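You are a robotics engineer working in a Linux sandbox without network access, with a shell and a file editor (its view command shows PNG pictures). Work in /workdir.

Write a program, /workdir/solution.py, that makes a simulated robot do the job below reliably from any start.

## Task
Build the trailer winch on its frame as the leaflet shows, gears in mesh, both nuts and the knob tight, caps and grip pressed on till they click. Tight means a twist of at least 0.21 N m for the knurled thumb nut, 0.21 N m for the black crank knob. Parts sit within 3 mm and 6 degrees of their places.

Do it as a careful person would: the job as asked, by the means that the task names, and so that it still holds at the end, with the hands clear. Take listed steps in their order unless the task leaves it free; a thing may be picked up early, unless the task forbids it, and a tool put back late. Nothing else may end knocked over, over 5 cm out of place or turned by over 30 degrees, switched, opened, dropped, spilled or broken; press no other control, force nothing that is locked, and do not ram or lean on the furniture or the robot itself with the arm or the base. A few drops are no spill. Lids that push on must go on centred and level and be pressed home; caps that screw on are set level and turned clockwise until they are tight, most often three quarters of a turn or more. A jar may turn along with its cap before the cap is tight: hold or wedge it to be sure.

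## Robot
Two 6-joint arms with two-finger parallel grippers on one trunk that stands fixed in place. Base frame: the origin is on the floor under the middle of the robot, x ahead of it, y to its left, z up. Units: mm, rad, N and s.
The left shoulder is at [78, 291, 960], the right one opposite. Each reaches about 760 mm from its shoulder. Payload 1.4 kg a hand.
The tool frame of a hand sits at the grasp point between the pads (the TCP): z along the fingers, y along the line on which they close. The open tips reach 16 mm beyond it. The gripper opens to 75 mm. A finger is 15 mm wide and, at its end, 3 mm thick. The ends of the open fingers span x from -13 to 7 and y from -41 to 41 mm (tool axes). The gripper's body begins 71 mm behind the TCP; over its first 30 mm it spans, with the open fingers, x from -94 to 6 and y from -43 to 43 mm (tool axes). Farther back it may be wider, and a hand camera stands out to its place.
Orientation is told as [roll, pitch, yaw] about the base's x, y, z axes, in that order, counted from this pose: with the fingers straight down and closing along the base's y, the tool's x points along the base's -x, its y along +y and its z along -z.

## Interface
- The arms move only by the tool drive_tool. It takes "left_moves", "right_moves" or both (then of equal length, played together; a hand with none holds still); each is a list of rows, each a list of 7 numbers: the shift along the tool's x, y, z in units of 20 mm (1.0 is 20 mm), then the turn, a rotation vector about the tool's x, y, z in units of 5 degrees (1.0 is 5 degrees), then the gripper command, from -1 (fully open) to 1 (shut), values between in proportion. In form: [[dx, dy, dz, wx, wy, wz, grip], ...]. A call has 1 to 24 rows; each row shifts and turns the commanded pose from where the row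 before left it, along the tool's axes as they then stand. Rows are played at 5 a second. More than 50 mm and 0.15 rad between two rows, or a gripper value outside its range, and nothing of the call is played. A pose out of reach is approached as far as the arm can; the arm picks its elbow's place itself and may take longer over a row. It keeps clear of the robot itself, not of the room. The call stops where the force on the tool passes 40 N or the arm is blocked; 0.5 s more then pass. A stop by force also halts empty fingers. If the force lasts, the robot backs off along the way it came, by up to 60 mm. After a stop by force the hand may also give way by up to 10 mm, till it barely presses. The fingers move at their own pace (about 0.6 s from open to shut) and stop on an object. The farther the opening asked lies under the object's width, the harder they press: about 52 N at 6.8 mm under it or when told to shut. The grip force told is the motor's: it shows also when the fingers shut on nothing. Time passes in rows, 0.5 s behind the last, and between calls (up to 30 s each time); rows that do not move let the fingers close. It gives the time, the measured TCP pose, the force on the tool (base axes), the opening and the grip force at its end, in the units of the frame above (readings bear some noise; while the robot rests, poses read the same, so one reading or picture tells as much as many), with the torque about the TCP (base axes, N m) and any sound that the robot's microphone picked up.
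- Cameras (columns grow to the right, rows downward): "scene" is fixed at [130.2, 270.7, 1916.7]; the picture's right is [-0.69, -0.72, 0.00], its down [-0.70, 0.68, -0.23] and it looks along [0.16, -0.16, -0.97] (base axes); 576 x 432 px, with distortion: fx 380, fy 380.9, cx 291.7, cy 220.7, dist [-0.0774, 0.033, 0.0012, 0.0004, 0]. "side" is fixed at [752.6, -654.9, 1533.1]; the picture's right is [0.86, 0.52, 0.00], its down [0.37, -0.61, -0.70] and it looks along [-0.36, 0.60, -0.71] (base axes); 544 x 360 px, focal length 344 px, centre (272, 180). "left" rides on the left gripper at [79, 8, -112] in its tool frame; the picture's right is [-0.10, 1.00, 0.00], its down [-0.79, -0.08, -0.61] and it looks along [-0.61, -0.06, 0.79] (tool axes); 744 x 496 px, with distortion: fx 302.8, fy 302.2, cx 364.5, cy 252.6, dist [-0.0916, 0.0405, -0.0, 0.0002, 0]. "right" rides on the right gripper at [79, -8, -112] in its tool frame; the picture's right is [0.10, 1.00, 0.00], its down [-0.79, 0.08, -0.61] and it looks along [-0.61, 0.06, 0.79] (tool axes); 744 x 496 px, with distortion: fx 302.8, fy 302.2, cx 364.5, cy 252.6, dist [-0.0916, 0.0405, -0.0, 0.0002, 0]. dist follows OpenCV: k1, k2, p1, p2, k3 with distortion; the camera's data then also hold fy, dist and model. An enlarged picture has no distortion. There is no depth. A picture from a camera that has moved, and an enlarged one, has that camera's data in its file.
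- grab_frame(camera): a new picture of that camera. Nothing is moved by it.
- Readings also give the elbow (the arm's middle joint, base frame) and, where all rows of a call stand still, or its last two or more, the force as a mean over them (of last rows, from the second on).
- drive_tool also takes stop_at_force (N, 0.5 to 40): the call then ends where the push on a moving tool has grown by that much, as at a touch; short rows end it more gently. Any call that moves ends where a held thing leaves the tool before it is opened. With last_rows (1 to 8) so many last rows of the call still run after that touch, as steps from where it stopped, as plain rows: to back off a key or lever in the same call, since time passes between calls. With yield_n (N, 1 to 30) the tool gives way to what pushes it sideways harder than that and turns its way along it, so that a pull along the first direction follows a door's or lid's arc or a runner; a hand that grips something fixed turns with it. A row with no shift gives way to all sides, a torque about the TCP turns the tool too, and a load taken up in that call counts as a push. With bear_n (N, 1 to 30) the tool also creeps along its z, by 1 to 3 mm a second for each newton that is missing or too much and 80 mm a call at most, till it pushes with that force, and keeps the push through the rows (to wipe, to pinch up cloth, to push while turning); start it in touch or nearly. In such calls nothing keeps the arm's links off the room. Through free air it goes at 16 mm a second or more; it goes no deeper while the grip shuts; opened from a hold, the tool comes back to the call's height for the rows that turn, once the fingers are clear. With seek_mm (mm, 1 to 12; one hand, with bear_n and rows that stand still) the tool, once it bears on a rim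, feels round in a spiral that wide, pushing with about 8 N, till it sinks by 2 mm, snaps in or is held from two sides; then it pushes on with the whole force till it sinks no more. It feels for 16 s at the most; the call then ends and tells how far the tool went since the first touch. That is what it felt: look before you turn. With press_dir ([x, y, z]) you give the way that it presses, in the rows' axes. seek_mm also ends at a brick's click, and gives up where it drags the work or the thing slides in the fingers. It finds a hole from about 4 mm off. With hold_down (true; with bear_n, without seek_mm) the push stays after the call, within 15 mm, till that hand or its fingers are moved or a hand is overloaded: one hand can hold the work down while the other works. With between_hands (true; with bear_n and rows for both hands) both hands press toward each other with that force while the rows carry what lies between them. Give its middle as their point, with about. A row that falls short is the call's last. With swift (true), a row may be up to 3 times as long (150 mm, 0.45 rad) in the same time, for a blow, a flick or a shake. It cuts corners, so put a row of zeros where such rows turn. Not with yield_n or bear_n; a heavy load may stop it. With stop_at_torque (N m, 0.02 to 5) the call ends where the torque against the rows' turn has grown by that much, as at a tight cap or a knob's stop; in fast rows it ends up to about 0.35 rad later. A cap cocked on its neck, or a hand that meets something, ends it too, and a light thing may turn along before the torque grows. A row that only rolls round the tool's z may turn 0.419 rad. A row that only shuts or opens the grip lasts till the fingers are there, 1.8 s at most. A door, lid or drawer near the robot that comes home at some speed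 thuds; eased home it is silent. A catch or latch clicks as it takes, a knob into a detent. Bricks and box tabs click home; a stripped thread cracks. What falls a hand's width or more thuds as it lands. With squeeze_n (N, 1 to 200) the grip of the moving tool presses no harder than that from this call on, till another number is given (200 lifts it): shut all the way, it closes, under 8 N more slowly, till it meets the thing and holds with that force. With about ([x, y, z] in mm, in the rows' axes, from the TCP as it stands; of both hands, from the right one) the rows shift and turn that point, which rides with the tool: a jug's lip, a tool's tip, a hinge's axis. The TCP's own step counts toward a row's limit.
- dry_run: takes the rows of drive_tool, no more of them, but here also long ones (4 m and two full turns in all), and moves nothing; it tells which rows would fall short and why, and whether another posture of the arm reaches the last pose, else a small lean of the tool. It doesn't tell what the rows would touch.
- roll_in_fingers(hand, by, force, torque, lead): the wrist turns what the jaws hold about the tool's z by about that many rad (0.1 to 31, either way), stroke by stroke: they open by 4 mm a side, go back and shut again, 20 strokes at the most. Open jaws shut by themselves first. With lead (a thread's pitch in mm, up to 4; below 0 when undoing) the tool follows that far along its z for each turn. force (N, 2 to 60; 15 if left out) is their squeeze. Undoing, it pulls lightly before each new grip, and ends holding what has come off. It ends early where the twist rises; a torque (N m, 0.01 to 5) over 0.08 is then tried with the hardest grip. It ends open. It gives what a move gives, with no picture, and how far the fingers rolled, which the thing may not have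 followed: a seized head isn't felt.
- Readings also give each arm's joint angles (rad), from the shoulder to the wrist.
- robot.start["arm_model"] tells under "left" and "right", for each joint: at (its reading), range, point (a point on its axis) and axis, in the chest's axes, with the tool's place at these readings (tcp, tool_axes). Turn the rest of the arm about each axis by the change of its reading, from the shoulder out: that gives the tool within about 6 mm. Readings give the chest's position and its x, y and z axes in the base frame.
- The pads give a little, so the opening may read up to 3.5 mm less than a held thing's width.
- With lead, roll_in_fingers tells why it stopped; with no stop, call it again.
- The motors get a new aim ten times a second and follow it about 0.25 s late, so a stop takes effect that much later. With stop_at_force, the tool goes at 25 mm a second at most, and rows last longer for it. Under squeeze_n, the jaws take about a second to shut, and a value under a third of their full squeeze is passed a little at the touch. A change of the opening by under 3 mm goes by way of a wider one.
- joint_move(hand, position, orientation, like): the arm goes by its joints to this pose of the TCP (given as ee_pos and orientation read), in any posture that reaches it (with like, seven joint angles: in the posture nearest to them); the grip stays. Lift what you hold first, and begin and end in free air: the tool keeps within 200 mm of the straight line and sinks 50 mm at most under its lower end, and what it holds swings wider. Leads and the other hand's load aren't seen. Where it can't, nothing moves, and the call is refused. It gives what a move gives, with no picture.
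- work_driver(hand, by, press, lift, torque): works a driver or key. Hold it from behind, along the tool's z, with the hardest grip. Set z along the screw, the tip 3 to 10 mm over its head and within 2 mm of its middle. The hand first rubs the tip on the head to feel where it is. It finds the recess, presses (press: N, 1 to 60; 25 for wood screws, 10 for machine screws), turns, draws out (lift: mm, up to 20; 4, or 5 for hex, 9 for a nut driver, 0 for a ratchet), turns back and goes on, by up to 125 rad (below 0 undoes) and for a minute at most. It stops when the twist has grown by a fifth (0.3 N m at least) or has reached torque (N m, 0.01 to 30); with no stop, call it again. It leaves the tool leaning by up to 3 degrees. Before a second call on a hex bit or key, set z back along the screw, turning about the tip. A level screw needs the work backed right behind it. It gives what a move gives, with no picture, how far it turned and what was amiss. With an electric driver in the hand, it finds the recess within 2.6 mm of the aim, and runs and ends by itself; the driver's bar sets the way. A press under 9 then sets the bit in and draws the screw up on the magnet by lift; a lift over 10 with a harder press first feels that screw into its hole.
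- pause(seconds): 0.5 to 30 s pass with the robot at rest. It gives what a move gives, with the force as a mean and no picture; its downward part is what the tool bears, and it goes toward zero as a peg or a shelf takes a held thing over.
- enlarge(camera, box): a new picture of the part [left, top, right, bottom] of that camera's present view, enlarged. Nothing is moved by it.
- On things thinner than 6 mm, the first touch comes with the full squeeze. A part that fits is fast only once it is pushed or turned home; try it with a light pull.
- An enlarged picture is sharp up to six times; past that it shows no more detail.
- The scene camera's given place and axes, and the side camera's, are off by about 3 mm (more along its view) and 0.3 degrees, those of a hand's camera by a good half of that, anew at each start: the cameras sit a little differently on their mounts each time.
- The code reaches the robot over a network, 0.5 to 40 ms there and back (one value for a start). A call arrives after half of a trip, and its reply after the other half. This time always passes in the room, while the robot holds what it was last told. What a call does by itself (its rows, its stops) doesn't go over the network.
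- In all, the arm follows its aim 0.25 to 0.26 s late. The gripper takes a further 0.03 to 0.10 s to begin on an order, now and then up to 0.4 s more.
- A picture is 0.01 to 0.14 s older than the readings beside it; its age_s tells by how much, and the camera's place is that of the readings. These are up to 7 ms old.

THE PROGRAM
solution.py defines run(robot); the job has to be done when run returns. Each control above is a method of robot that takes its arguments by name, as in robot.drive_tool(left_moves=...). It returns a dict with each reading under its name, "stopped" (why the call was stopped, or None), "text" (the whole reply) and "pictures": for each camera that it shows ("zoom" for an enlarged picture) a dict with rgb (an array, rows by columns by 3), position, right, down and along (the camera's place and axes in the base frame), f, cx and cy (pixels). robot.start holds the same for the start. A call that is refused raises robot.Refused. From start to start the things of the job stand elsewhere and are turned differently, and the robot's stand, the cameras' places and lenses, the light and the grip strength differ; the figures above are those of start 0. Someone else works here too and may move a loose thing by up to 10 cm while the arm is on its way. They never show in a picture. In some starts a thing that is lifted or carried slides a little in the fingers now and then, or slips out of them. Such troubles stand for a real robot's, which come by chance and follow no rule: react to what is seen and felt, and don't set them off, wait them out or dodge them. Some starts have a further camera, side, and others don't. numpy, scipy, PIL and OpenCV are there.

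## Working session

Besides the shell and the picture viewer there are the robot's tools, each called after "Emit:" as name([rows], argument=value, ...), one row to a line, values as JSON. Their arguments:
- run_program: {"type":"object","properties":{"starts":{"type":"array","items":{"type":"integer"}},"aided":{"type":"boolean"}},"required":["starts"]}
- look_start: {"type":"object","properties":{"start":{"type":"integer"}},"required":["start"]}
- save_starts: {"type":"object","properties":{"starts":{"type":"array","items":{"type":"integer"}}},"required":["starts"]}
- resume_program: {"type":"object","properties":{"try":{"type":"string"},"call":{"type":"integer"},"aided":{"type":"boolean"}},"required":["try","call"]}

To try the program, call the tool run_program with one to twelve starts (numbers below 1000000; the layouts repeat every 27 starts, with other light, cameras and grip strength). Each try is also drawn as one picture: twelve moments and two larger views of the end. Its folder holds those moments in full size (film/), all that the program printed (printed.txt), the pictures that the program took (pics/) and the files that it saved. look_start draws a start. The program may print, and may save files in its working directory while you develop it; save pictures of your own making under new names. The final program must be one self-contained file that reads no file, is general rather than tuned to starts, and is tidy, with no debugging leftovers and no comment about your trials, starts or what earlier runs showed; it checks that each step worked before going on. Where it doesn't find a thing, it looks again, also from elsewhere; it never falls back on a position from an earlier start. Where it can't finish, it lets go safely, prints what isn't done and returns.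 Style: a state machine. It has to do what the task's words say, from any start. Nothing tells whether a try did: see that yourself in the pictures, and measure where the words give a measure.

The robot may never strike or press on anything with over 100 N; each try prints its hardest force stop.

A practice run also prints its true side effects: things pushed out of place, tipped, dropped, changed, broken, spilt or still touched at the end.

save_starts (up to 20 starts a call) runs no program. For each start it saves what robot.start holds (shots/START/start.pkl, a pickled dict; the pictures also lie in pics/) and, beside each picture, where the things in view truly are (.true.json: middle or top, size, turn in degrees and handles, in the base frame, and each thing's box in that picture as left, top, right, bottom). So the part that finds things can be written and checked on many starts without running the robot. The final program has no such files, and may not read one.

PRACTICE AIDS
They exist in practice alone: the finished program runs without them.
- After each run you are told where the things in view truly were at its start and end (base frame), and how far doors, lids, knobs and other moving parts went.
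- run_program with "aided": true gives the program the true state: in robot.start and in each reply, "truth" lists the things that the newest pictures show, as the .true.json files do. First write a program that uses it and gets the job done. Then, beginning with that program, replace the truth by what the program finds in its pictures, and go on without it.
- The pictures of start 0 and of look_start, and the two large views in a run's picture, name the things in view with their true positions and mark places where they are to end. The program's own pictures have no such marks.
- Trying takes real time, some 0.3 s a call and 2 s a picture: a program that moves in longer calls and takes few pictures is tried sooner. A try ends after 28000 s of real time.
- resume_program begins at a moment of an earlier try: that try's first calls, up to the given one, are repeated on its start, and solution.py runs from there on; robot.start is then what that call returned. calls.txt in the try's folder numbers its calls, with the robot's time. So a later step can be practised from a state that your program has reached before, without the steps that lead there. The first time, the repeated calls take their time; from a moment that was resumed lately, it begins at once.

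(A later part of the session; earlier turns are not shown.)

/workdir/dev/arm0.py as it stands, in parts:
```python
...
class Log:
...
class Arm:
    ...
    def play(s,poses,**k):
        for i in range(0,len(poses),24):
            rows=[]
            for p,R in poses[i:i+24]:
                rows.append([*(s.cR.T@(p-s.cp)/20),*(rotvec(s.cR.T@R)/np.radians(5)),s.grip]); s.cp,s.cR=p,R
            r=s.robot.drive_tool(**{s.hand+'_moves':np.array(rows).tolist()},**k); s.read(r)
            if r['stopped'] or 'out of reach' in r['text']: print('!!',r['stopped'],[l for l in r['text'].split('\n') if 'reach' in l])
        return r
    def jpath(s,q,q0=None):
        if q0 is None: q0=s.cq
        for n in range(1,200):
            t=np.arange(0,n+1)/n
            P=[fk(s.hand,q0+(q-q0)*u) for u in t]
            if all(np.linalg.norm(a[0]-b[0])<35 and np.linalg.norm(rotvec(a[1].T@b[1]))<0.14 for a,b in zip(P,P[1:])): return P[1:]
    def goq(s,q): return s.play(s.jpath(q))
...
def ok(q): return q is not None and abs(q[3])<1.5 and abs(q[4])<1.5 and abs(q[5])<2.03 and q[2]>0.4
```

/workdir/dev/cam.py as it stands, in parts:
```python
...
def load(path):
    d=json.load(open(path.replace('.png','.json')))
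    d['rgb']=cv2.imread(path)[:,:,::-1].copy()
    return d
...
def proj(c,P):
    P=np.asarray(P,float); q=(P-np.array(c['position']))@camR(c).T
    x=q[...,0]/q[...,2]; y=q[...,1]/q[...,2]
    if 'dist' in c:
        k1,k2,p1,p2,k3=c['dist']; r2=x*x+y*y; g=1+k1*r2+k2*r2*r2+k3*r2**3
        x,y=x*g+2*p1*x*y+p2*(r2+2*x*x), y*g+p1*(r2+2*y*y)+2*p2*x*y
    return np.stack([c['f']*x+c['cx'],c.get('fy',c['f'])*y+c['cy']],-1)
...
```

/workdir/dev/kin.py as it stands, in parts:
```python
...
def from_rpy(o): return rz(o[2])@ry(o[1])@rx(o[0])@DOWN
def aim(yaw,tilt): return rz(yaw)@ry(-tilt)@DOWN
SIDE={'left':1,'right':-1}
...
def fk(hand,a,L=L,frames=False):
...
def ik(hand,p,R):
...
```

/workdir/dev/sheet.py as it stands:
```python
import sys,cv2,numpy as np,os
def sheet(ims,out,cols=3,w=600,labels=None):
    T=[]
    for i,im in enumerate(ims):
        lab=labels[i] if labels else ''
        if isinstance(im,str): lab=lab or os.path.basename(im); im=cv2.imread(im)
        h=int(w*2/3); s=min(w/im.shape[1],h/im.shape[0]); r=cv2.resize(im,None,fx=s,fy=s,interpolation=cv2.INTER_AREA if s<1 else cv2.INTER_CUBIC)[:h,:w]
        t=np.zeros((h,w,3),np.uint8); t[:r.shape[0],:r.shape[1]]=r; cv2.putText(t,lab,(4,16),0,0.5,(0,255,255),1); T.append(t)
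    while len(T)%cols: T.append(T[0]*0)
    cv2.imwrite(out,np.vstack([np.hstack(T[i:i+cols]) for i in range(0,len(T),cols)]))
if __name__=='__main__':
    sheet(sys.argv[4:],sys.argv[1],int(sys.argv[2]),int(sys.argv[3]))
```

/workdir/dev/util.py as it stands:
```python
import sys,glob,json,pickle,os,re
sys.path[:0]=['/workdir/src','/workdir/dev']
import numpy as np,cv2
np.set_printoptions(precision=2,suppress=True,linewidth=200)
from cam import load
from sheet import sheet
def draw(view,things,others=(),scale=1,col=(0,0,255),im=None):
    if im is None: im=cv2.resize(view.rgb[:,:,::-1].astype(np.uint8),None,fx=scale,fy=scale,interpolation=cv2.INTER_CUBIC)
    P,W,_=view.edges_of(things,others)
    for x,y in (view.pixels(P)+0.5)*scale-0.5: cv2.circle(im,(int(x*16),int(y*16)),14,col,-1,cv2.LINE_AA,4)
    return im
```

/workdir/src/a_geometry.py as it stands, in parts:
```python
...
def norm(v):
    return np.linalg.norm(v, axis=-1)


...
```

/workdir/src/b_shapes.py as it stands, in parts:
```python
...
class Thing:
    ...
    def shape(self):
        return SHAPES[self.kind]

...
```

```bash
cd /workdir && cat > solution.py <<'E'
import sys,os,json
sys.path.insert(0,'/workdir/dev')
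from arm0 import *
from cam import *
OFF={'left':([0.02,-0.97,-0.13,-3.52,0.04,-1.8],[-21.5,6.3,-2.5]),'right':([-0.57,-0.85,0.87,1.48,1.9,2.14],[-0.7,1.6,-6.3])}
def tiles(sc):
    H,W=sc['rgb'].shape[:2]
    x,y,z=np.meshgrid(np.arange(200,841,20),np.arange(-560,801,20),[740,800]); uv=proj(sc,np.stack([x,y,z],-1).reshape(-1,3))
    uv=uv[(uv>0).all(1)&(uv<[W,H]).all(1)]; size=np.array([W,H])//4; lo=uv.min(0)//1
    return [np.r_[a,a+size].astype(int).tolist() for a in (np.clip(lo+c*(size-4)-2,0,[W,H]-size) for c in np.unique((uv-lo)//(size-4),axis=0))]
def plans():
    T=json.load(open('/workdir/shots/2/pics/000_scene.true.json'))['things']; C=[np.array(t['centre']) for t in T]+[np.array([528,-318,747.]),np.array([320,-370,770.]),np.array([394,-58,778.]),np.array([414,-91,835.]),np.array([414,44,835.]),np.array([488,-184,850.]),np.array([488,-184,772.])]
    tall=np.array([C[i] for i in (2,4,7,8,11,17,19,20)]+[[414,119,0]])[:,:2]; rng=np.random.default_rng(0); out=[]
    for h,ids in (('left',[0,2,3,5,9,10,20]),('right',[4,21,22,6,7,11,12,14,15,16,17,18,19])):
        for i in ids:
            got=[]
            for k in range(3000):
                yaw=rng.uniform(-2,2); d=rng.uniform(170,300); hz=rng.uniform(825,950); cam=np.r_[C[i][:2]-d*np.array([np.cos(yaw),np.sin(yaw)]),hz]
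                R=aim(yaw+rng.uniform(-.4,.4),rng.uniform(0.6,1.05)); p=cam-R@[79,8*SIDE[h],-112]; q=ik(h,p-OFF[h][1],R)
                if q is None: continue
                q=q-np.radians(OFF[h][0])
                if not ok(q) or q[2]>2.4 or q[1]<-0.3 or abs(q[0])>1.3 or p[2]<820 or p[0]>600 or cam[0]<190: continue
                S=np.linspace(cam,p,6); near=np.linalg.norm(S[:,None,:2]-tall,axis=-1).min(1)<110
                if (S[near,2]<915).any(): continue
                got.append((np.arctan2(hz-C[i][2],d)+d/1500,yaw,q,d))
            got.sort(key=lambda g:g[0]); pick=[got[0]]+[g for g in got if abs(g[1]-got[0][1])>0.7][:1]
            out+=[(h,i,C[i],g[2],g[3]) for g in pick]
    return out
def run(robot):
    s=int(os.getcwd().split('start')[-1])
    robot=Log(robot); arms={h:Arm(robot,h) for h in SIDE}; sc=robot.start['pictures']['scene']
    def park(A): A.goq(np.array([SIDE[A.hand]*1.5,0.05,1.68,1.4,0,0]))
    for A in arms.values(): park(A)
    robot.grab_frame(camera='scene')
    for b in tiles(sc): robot.enlarge(camera='scene',box=b)
    if s!=2: return
    shots=[]; last=None
    for h,i,C,q,d in plans():
        A=arms[h]
        if last not in (None,h): park(arms[last])
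        last=h; up=q+np.array([0,-0.3,0,0,0,0])
        A.play(A.jpath(up)+A.jpath(q,up))
        p,R=fk(h,ik(h,A.p,A.R)+np.radians(OFF[h][0])); p=p+OFF[h][1]; c=dict(robot.start['pictures'][h]); R0=from_rpy(robot.start[h+'_orientation'])
        for k in ('right','down','along'): c[k]=R@R0.T@c[k]
        c['position']=p+R@[79,8*SIDE[h],-112]; u,v=proj(c,C); hw=max(62,303*{0:80,2:90,3:60,9:150,4:130,11:100,7:80,17:80}.get(i,50)/d); hh=hw*2/3
        u=np.clip(u,hw,744-hw); v=np.clip(v,hh,496-hh)
        z=robot.enlarge(camera=h,box=[int(u-hw),int(v-hh),int(u+hw),int(v+hh)])['pictures']['zoom']
        shots.append((h,i,C,z,A.p,A.R,p,R)); A.goq(up)
    pickle.dump(shots,open('shots.pkl','wb'))
E
python3 -c "
from solution import *
print(len(plans()))
for s in range(0,40,3): print(len(tiles(pickle.load(open(f'shots/{s}/start.pkl','rb'))['pictures']['scene'])),end=' ')"
```

```text
39
13 15 14 12 12 13 13 18 12 14 14 14 12 12 
```

Emit:
run_program(starts=[2,5,8,9,12,14,18,19,25])

```text
start 2: the program ran to its end; ended at 279 s after 155 calls; force stops 0; side effects: none; picture: runs/011_start2/film.png
truly, at the start (base frame, mm): nylon thrust washer middle [319.0, 336.0, 760.0], turned -114.0 degrees; nylon thrust washer middle [297.0, 285.0, 760.0], turned -114.0 degrees; geared strap drum middle [299.0, 80.0, 765.0], turned -43.0 degrees; drum cheek middle [602.0, 244.0, 746.0], turned 99.0 degrees; pinion shaft middle [488.0, -184.0, 809.0], turned -80.0 degrees; ratchet ring middle [269.0, 429.0, 745.0], turned 118.0 degrees; red pawl middle [576.0, -211.0, 745.0], turned -48.0 degrees; spacer tube middle [429.0, -391.0, 775.0], turned -121.0 degrees; spacer tube middle [615.0, -331.0, 775.0], turned 117.0 degrees; upper side plate middle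 [417.0, 343.0, 756.0], turned -103.0 degrees; bronze bush middle [361.0, 545.0, 746.0], turned 120.0 degrees; winch crank middle [376.0, -228.0, 765.0], turned -68.0 degrees; knurled thumb nut middle [529.0, -78.0, 747.0], turned -178.0 degrees; knurled thumb nut middle [441.0, -340.0, 747.0], turned -167.0 degrees; black crank knob middle [546.0, -370.0, 748.0], turned 76.0 degrees; yellow pawl cap middle [573.0, -481.0, 746.0], turned -137.0 degrees
truly, at the end (base frame, mm): nylon thrust washer middle [319.0, 336.0, 760.0], turned -114.0 degrees; nylon thrust washer middle [297.0, 285.0, 760.0], turned -114.0 degrees; geared strap drum middle [299.0, 80.0, 765.0], turned -43.0 degrees; drum cheek middle [602.0, 244.0, 746.0], turned 99.0 degrees; pinion shaft middle [488.0, -184.0, 809.0], turned -80.0 degrees; ratchet ring middle [269.0, 429.0, 745.0], turned 118.0 degrees; red pawl middle [576.0, -211.0, 745.0], turned -48.0 degrees; spacer tube middle [429.0, -391.0, 775.0], turned -121.0 degrees; spacer tube middle [615.0, -331.0, 775.0], turned 117.0 degrees; upper side plate middle [417.0, 343.0, 756.0], turned -103.0 degrees; bronze bush middle [361.0, 545.0, 746.0], turned 120.0 degrees; winch crank middle [376.0, -228.0, 765.0], turned -68.0 degrees; knurled thumb nut middle [529.0, -78.0, 747.0], turned -178.0 degrees; knurled thumb nut middle [441.0, -340.0, 747.0], turned -167.0 degrees; black crank knob middle [546.0, -370.0, 748.0], turned 76.0 degrees; yellow pawl cap middle [573.0, -481.0, 746.0], turned -137.0 degrees

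start 5: the program ran to its end; ended at 7 s after 16 calls; force stops 0; side effects: none; picture: runs/011_start5/film.png
truly, at the start (base frame, mm): nylon thrust washer middle [346.0, 351.0, 760.0], turned -116.0 degrees; nylon thrust washer middle [322.0, 300.0, 760.0], turned -116.0 degrees; geared strap drum middle [583.0, 273.0, 765.0], turned 116.0 degrees; drum cheek middle [553.0, 554.0, 746.0], turned -3.0 degrees; pinion shaft middle [523.0, -36.0, 809.0], turned -98.0 degrees; ratchet ring middle [497.0, 673.0, 745.0], turned 131.0 degrees; red pawl middle [516.0, -172.0, 745.0], turned -81.0 degrees; spacer tube middle [604.0, 162.0, 775.0], turned 114.0 degrees; spacer tube middle [722.0, -247.0, 775.0], turned 19.0 degrees; upper side plate middle [438.0, 469.0, 756.0], turned -98.0 degrees; bronze bush middle [526.0, 425.0, 746.0], turned -4.0 degrees; winch crank middle [411.0, -102.0, 765.0], turned -36.0 degrees; knurled thumb nut middle [361.0, 199.0, 747.0], turned -54.0 degrees; knurled thumb nut middle [401.0, -219.0, 747.0], turned -163.0 degrees; black crank knob middle [604.0, -258.0, 748.0], turned 91.0 degrees; yellow pawl cap middle [643.0, -136.0, 746.0], turned 85.0 degrees
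truly, at the end (base frame, mm): nylon thrust washer middle [346.0, 351.0, 760.0], turned -116.0 degrees; nylon thrust washer middle [322.0, 300.0, 760.0], turned -116.0 degrees; geared strap drum middle [583.0, 273.0, 765.0], turned 116.0 degrees; drum cheek middle [553.0, 554.0, 746.0], turned -3.0 degrees; pinion shaft middle [523.0, -36.0, 809.0], turned -98.0 degrees; ratchet ring middle [497.0, 673.0, 745.0], turned 131.0 degrees; red pawl middle [516.0, -172.0, 745.0], turned -81.0 degrees; spacer tube middle [604.0, 162.0, 775.0], turned 114.0 degrees; spacer tube middle [722.0, -247.0, 775.0], turned 19.0 degrees; upper side plate middle [438.0, 469.0, 756.0], turned -98.0 degrees; bronze bush middle [526.0, 425.0, 746.0], turned -4.0 degrees; winch crank middle [411.0, -102.0, 765.0], turned -36.0 degrees; knurled thumb nut middle [361.0, 199.0, 747.0], turned -54.0 degrees; knurled thumb nut middle [401.0, -219.0, 747.0], turned -163.0 degrees; black crank knob middle [604.0, -258.0, 748.0], turned 91.0 degrees; yellow pawl cap middle [643.0, -136.0, 746.0], turned 85.0 degrees

start 8: the program ran to its end; ended at 7 s after 16 calls; force stops 0; side effects: none; picture: runs/011_start8/film.png
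truly, at the start (base frame, mm): nylon thrust washer middle [337.0, 396.0, 760.0], turned -110.0 degrees; nylon thrust washer middle [318.0, 343.0, 760.0], turned -110.0 degrees; geared strap drum middle [563.0, 404.0, 765.0], turned 114.0 degrees; drum cheek middle [680.0, 554.0, 746.0], turned -59.0 degrees; pinion shaft middle [430.0, -81.0, 809.0], turned -104.0 degrees; ratchet ring middle [329.0, 655.0, 745.0], turned -20.0 degrees; red pawl middle [558.0, 17.0, 745.0], turned -81.0 degrees; spacer tube middle [470.0, -176.0, 775.0], turned 97.0 degrees; spacer tube middle [370.0, 48.0, 775.0], turned -105.0 degrees; upper side plate middle [424.0, 470.0, 756.0], turned -83.0 degrees; bronze bush middle [326.0, 499.0, 746.0], turned -93.0 degrees; winch crank middle [627.0, 33.0, 765.0], turned -85.0 degrees; knurled thumb nut middle [608.0, 209.0, 747.0], turned -91.0 degrees; knurled thumb nut middle [335.0, 153.0, 747.0], turned 49.0 degrees; black crank knob middle [395.0, -280.0, 748.0], turned -78.0 degrees; yellow pawl cap middle [588.0, -286.0, 746.0], turned 11.0 degrees
truly, at the end (base frame, mm): nylon thrust washer middle [337.0, 396.0, 760.0], turned -110.0 degrees; nylon thrust washer middle [318.0, 343.0, 760.0], turned -110.0 degrees; geared strap drum middle [563.0, 404.0, 765.0], turned 114.0 degrees; drum cheek middle [680.0, 554.0, 746.0], turned -59.0 degrees; pinion shaft middle [430.0, -81.0, 809.0], turned -104.0 degrees; ratchet ring middle [329.0, 655.0, 745.0], turned -20.0 degrees; red pawl middle [558.0, 17.0, 745.0], turned -81.0 degrees; spacer tube middle [470.0, -176.0, 775.0], turned 97.0 degrees; spacer tube middle [370.0, 48.0, 775.0], turned -105.0 degrees; upper side plate middle [424.0, 470.0, 756.0], turned -83.0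 degrees; bronze bush middle [326.0, 499.0, 746.0], turned -93.0 degrees; winch crank middle [627.0, 33.0, 765.0], turned -85.0 degrees; knurled thumb nut middle [608.0, 209.0, 747.0], turned -91.0 degrees; knurled thumb nut middle [335.0, 153.0, 747.0], turned 49.0 degrees; black crank knob middle [395.0, -280.0, 748.0], turned -78.0 degrees; yellow pawl cap middle [588.0, -286.0, 746.0], turned 11.0 degrees

start 9: the program ran to its end; ended at 7 s after 15 calls; force stops 0; side effects: none; picture: runs/011_start9/film.png
truly, at the start (base frame, mm): nylon thrust washer middle [344.0, 407.0, 760.0], turned -73.0 degrees; nylon thrust washer middle [361.0, 354.0, 760.0], turned -73.0 degrees; geared strap drum middle [579.0, 381.0, 765.0], turned -82.0 degrees; drum cheek middle [586.0, 603.0, 746.0], turned 56.0 degrees; pinion shaft middle [525.0, -62.0, 809.0], turned -91.0 degrees; ratchet ring middle [334.0, 530.0, 745.0], turned 18.0 degrees; red pawl middle [345.0, -174.0, 745.0], turned -3.0 degrees; spacer tube middle [375.0, 90.0, 775.0], turned -173.0 degrees; spacer tube middle [381.0, 15.0, 775.0], turned -168.0 degrees; upper side plate middle [459.0, 448.0, 756.0], turned -88.0 degrees; bronze bush middle [611.0, 504.0, 746.0], turned 138.0 degrees; winch crank middle [611.0, 16.0, 765.0], turned -93.0 degrees; knurled thumb nut middle [352.0, 160.0, 747.0], turned 46.0 degrees; knurled thumb nut middle [714.0, -58.0, 747.0], turned -146.0 degrees; black crank knob middle [675.0, -136.0, 748.0], turned -97.0 degrees; yellow pawl cap middle [520.0, -288.0, 746.0], turned 54.0 degrees
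truly, at the end (base frame, mm): nylon thrust washer middle [344.0, 407.0, 760.0], turned -73.0 degrees; nylon thrust washer middle [361.0, 354.0, 760.0], turned -73.0 degrees; geared strap drum middle [579.0, 381.0, 765.0], turned -82.0 degrees; drum cheek middle [586.0, 603.0, 746.0], turned 56.0 degrees; pinion shaft middle [525.0, -62.0, 809.0], turned -91.0 degrees; ratchet ring middle [334.0, 530.0, 745.0], turned 18.0 degrees; red pawl middle [345.0, -174.0, 745.0], turned -3.0 degrees; spacer tube middle [375.0, 90.0, 775.0], turned -173.0 degrees; spacer tube middle [381.0, 15.0, 775.0], turned -168.0 degrees; upper side plate middle [459.0, 448.0, 756.0], turned -88.0 degrees; bronze bush middle [611.0, 504.0, 746.0], turned 138.0 degrees; winch crank middle [611.0, 16.0, 765.0], turned -93.0 degrees; knurled thumb nut middle [352.0, 160.0, 747.0], turned 46.0 degrees; knurled thumb nut middle [714.0, -58.0, 747.0], turned -146.0 degrees; black crank knob middle [675.0, -136.0, 748.0], turned -97.0 degrees; yellow pawl cap middle [520.0, -288.0, 746.0], turned 54.0 degrees

start 12: the program ran to its end; ended at 9 s after 15 calls; force stops 0; side effects: none; picture: runs/011_start12/film.png
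truly, at the start (base frame, mm): nylon thrust washer middle [371.0, 404.0, 760.0], turned -83.0 degrees; nylon thrust washer middle [379.0, 348.0, 760.0], turned -83.0 degrees; geared strap drum middle [390.0, 695.0, 765.0], turned -2.0 degrees; drum cheek middle [656.0, 499.0, 746.0], turned 2.0 degrees; pinion shaft middle [562.0, 9.0, 809.0], turned -99.0 degrees; ratchet ring middle [660.0, 626.0, 745.0], turned -169.0 degrees; red pawl middle [595.0, -100.0, 745.0], turned -76.0 degrees; spacer tube middle [609.0, -277.0, 775.0], turned 177.0 degrees; spacer tube middle [499.0, -183.0, 775.0], turned -35.0 degrees; upper side plate middle [471.0, 488.0, 756.0], turned -91.0 degrees; bronze bush middle [376.0, 265.0, 746.0], turned 4.0 degrees; winch crank middle [624.0, 211.0, 765.0], turned 95.0 degrees; knurled thumb nut middle [432.0, -14.0, 747.0], turned -117.0 degrees; knurled thumb nut middle [675.0, 73.0, 747.0], turned 113.0 degrees; black crank knob middle [543.0, -307.0, 748.0], turned -25.0 degrees; yellow pawl cap middle [466.0, -143.0, 746.0], turned 18.0 degrees
truly, at the end (base frame, mm): nylon thrust washer middle [371.0, 404.0, 760.0], turned -83.0 degrees; nylon thrust washer middle [379.0, 348.0, 760.0], turned -83.0 degrees; geared strap drum middle [390.0, 695.0, 765.0], turned -2.0 degrees; drum cheek middle [656.0, 499.0, 746.0], turned 2.0 degrees; pinion shaft middle [562.0, 9.0, 809.0], turned -99.0 degrees; ratchet ring middle [660.0, 626.0, 745.0], turned -169.0 degrees; red pawl middle [595.0, -100.0, 745.0], turned -76.0 degrees; spacer tube middle [609.0, -277.0, 775.0], turned 177.0 degrees; spacer tube middle [499.0, -183.0, 775.0], turned -35.0 degrees; upper side plate middle [471.0, 488.0, 756.0], turned -91.0 degrees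; bronze bush middle [376.0, 265.0, 746.0], turned 4.0 degrees; winch crank middle [624.0, 211.0, 765.0], turned 95.0 degrees; knurled thumb nut middle [432.0, -14.0, 747.0], turned -117.0 degrees; knurled thumb nut middle [675.0, 73.0, 747.0], turned 113.0 degrees; black crank knob middle [543.0, -307.0, 748.0], turned -25.0 degrees; yellow pawl cap middle [466.0, -143.0, 746.0], turned 18.0 degrees

start 14: the program ran to its end; ended at 7 s after 15 calls; force stops 0; side effects: none; picture: runs/011_start14/film.png
truly, at the start (base frame, mm): nylon thrust washer middle [388.0, 433.0, 760.0], turned -100.0 degrees; nylon thrust washer middle [379.0, 378.0, 760.0], turned -100.0 degrees; geared strap drum middle [619.0, 370.0, 765.0], turned -162.0 degrees; drum cheek middle [605.0, 619.0, 746.0], turned 122.0 degrees; pinion shaft middle [602.0, -65.0, 809.0], turned -58.0 degrees; ratchet ring middle [727.0, 489.0, 745.0], turned -158.0 degrees; red pawl middle [413.0, -64.0, 745.0], turned -41.0 degrees; spacer tube middle [678.0, -250.0, 775.0], turned 125.0 degrees; spacer tube middle [456.0, -190.0, 775.0], turned -4.0 degrees; upper side plate middle [478.0, 409.0, 756.0], turned -91.0 degrees; bronze bush middle [366.0, 236.0, 746.0], turned -93.0 degrees; winch crank middle [644.0, 126.0, 765.0], turned -122.0 degrees; knurled thumb nut middle [557.0, -189.0, 747.0], turned -41.0 degrees; knurled thumb nut middle [563.0, -132.0, 747.0], turned 76.0 degrees; black crank knob middle [538.0, -388.0, 748.0], turned -162.0 degrees; yellow pawl cap middle [482.0, -130.0, 746.0], turned -39.0 degrees
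truly, at the end (base frame, mm): nylon thrust washer middle [388.0, 433.0, 760.0], turned -100.0 degrees; nylon thrust washer middle [379.0, 378.0, 760.0], turned -100.0 degrees; geared strap drum middle [619.0, 370.0, 765.0], turned -162.0 degrees; drum cheek middle [605.0, 619.0, 746.0], turned 122.0 degrees; pinion shaft middle [602.0, -65.0, 809.0], turned -58.0 degrees; ratchet ring middle [727.0, 489.0, 745.0], turned -158.0 degrees; red pawl middle [413.0, -64.0, 745.0], turned -41.0 degrees; spacer tube middle [678.0, -250.0, 775.0], turned 125.0 degrees; spacer tube middle [456.0, -190.0, 775.0], turned -4.0 degrees; upper side plate middle [478.0, 409.0, 756.0], turned -91.0 degrees; bronze bush middle [366.0, 236.0, 746.0], turned -93.0 degrees; winch crank middle [644.0, 126.0, 765.0], turned -122.0 degrees; knurled thumb nut middle [557.0, -189.0, 747.0], turned -41.0 degrees; knurled thumb nut middle [563.0, -132.0, 747.0], turned 76.0 degrees; black crank knob middle [538.0, -388.0, 748.0], turned -162.0 degrees; yellow pawl cap middle [482.0, -130.0, 746.0], turned -39.0 degrees

start 18: the program ran to its end; ended at 9 s after 16 calls; force stops 0; side effects: none; picture: runs/011_start18/film.png
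truly, at the start (base frame, mm): nylon thrust washer middle [404.0, 343.0, 760.0], turned -108.0 degrees; nylon thrust washer middle [387.0, 289.0, 760.0], turned -108.0 degrees; geared strap drum middle [600.0, 296.0, 765.0], turned -100.0 degrees; drum cheek middle [511.0, 635.0, 746.0], turned 51.0 degrees; pinion shaft middle [470.0, -75.0, 809.0], turned -101.0 degrees; ratchet ring middle [419.0, 192.0, 745.0], turned -48.0 degrees; red pawl middle [537.0, -192.0, 745.0], turned 112.0 degrees; spacer tube middle [631.0, -144.0, 775.0], turned 126.0 degrees; spacer tube middle [390.0, -104.0, 775.0], turned 1.0 degrees; upper side plate middle [485.0, 415.0, 756.0], turned -90.0 degrees; bronze bush middle [374.0, 600.0, 746.0], turned -92.0 degrees; winch crank middle [785.0, -110.0, 765.0], turned 156.0 degrees; knurled thumb nut middle [386.0, -331.0, 747.0], turned -3.0 degrees; knurled thumb nut middle [641.0, -40.0, 747.0], turned -36.0 degrees; black crank knob middle [765.0, -232.0, 748.0], turned -37.0 degrees; yellow pawl cap middle [591.0, -177.0, 746.0], turned -123.0 degrees
truly, at the end (base frame, mm): nylon thrust washer middle [404.0, 343.0, 760.0], turned -108.0 degrees; nylon thrust washer middle [387.0, 289.0, 760.0], turned -108.0 degrees; geared strap drum middle [600.0, 296.0, 765.0], turned -100.0 degrees; drum cheek middle [511.0, 635.0, 746.0], turned 51.0 degrees; pinion shaft middle [470.0, -75.0, 809.0], turned -101.0 degrees; ratchet ring middle [419.0, 192.0, 745.0], turned -48.0 degrees; red pawl middle [537.0, -192.0, 745.0], turned 112.0 degrees; spacer tube middle [631.0, -144.0, 775.0], turned 126.0 degrees; spacer tube middle [390.0, -104.0, 775.0], turned 1.0 degrees; upper side plate middle [485.0, 415.0, 756.0], turned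 -90.0 degrees; bronze bush middle [374.0, 600.0, 746.0], turned -92.0 degrees; winch crank middle [785.0, -110.0, 765.0], turned 156.0 degrees; knurled thumb nut middle [386.0, -331.0, 747.0], turned -3.0 degrees; knurled thumb nut middle [641.0, -40.0, 747.0], turned -36.0 degrees; black crank knob middle [765.0, -232.0, 748.0], turned -37.0 degrees; yellow pawl cap middle [591.0, -177.0, 746.0], turned -123.0 degrees

start 19: the program ran to its end; ended at 9 s after 17 calls; force stops 0; side effects: none; picture: runs/011_start19/film.png
truly, at the start (base frame, mm): nylon thrust washer middle [334.0, 388.0, 760.0], turned -103.0 degrees; nylon thrust washer middle [322.0, 333.0, 760.0], turned -103.0 degrees; geared strap drum middle [584.0, 197.0, 765.0], turned 19.0 degrees; drum cheek middle [616.0, 376.0, 746.0], turned -5.0 degrees; pinion shaft middle [489.0, -30.0, 809.0], turned -96.0 degrees; ratchet ring middle [292.0, 83.0, 745.0], turned 157.0 degrees; red pawl middle [572.0, -60.0, 745.0], turned -178.0 degrees; spacer tube middle [497.0, -274.0, 775.0], turned -81.0 degrees; spacer tube middle [595.0, -212.0, 775.0], turned 50.0 degrees; upper side plate middle [463.0, 496.0, 756.0], turned -89.0 degrees; bronze bush middle [731.0, 493.0, 746.0], turned 174.0 degrees; winch crank middle [374.0, -82.0, 765.0], turned -24.0 degrees; knurled thumb nut middle [594.0, -274.0, 747.0], turned -8.0 degrees; knurled thumb nut middle [715.0, -103.0, 747.0], turned 33.0 degrees; black crank knob middle [352.0, 130.0, 748.0], turned 180.0 degrees; yellow pawl cap middle [569.0, 98.0, 746.0], turned 140.0 degrees
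truly, at the end (base frame, mm): nylon thrust washer middle [334.0, 388.0, 760.0], turned -103.0 degrees; nylon thrust washer middle [322.0, 333.0, 760.0], turned -103.0 degrees; geared strap drum middle [584.0, 197.0, 765.0], turned 19.0 degrees; drum cheek middle [616.0, 376.0, 746.0], turned -5.0 degrees; pinion shaft middle [489.0, -30.0, 809.0], turned -96.0 degrees; ratchet ring middle [292.0, 83.0, 745.0], turned 157.0 degrees; red pawl middle [572.0, -60.0, 745.0], turned -178.0 degrees; spacer tube middle [497.0, -274.0, 775.0], turned -81.0 degrees; spacer tube middle [595.0, -212.0, 775.0], turned 50.0 degrees; upper side plate middle [463.0, 496.0, 756.0], turned -89.0 degrees; bronze bush middle [731.0, 493.0, 746.0], turned 174.0 degrees; winch crank middle [374.0, -82.0, 765.0], turned -24.0 degrees; knurled thumb nut middle [594.0, -274.0, 747.0], turned -8.0 degrees; knurled thumb nut middle [715.0, -103.0, 747.0], turned 33.0 degrees; black crank knob middle [352.0, 130.0, 748.0], turned 180.0 degrees; yellow pawl cap middle [569.0, 98.0, 746.0], turned 140.0 degrees

start 25: the program ran to its end; ended at 9 s after 17 calls; force stops 0; side effects: none; picture: runs/011_start25/film.png
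truly, at the start (base frame, mm): nylon thrust washer middle [356.0, 368.0, 760.0], turned -98.0 degrees; nylon thrust washer middle [348.0, 313.0, 760.0], turned -98.0 degrees; geared strap drum middle [347.0, 189.0, 765.0], turned 6.0 degrees; drum cheek middle [728.0, 442.0, 746.0], turned 45.0 degrees; pinion shaft middle [503.0, -84.0, 809.0], turned -66.0 degrees; ratchet ring middle [616.0, 239.0, 745.0], turned 88.0 degrees; red pawl middle [377.0, 30.0, 745.0], turned 86.0 degrees; spacer tube middle [405.0, -186.0, 775.0], turned -22.0 degrees; spacer tube middle [681.0, 43.0, 775.0], turned 142.0 degrees; upper side plate middle [461.0, 460.0, 756.0], turned -91.0 degrees; bronze bush middle [318.0, 493.0, 746.0], turned -150.0 degrees; winch crank middle [591.0, -217.0, 765.0], turned -91.0 degrees; knurled thumb nut middle [397.0, -92.0, 747.0], turned -42.0 degrees; knurled thumb nut middle [376.0, -304.0, 747.0], turned 39.0 degrees; black crank knob middle [305.0, -159.0, 748.0], turned -163.0 degrees; yellow pawl cap middle [329.0, 93.0, 746.0], turned 170.0 degrees
truly, at the end (base frame, mm): nylon thrust washer middle [356.0, 368.0, 760.0], turned -98.0 degrees; nylon thrust washer middle [348.0, 313.0, 760.0], turned -98.0 degrees; geared strap drum middle [347.0, 189.0, 765.0], turned 6.0 degrees; drum cheek middle [728.0, 442.0, 746.0], turned 45.0 degrees; pinion shaft middle [503.0, -84.0, 809.0], turned -66.0 degrees; ratchet ring middle [616.0, 239.0, 745.0], turned 88.0 degrees; red pawl middle [377.0, 30.0, 745.0], turned 86.0 degrees; spacer tube middle [405.0, -186.0, 775.0], turned -22.0 degrees; spacer tube middle [681.0, 43.0, 775.0], turned 142.0 degrees; upper side plate middle [461.0, 460.0, 756.0], turned -91.0 degrees; bronze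 bush middle [318.0, 493.0, 746.0], turned -150.0 degrees; winch crank middle [591.0, -217.0, 765.0], turned -91.0 degrees; knurled thumb nut middle [397.0, -92.0, 747.0], turned -42.0 degrees; knurled thumb nut middle [376.0, -304.0, 747.0], turned 39.0 degrees; black crank knob middle [305.0, -159.0, 748.0], turned -163.0 degrees; yellow pawl cap middle [329.0, 93.0, 746.0], turned 170.0 degrees
```

```bash
cd /workdir
python3 - <<'E'
import sys; sys.path.insert(0,'dev')
from util import *
S=pickle.load(open('runs/011_start2/shots.pkl','rb')); seen=set(); ims=[];L=[]
for k,s in enumerate(S):
    if s[1] in seen: continue
    seen.add(s[1]); ims.append(np.ascontiguousarray(s[3]['rgb'][:,:,::-1])); L.append(f'{k}:{s[1]}')
sheet(ims,'view/p2.png',4,500,L); print([s[1] for s in S])
E
```

```text
[0, 0, 2, 2, 3, 3, 5, 9, 9, 10, 10, 20, 20, 4, 4, 21, 21, 22, 22, 6, 6, 7, 7, 11, 11, 12, 12, 14, 14, 15, 15, 16, 16, 17, 17, 18, 18, 19, 19]
```

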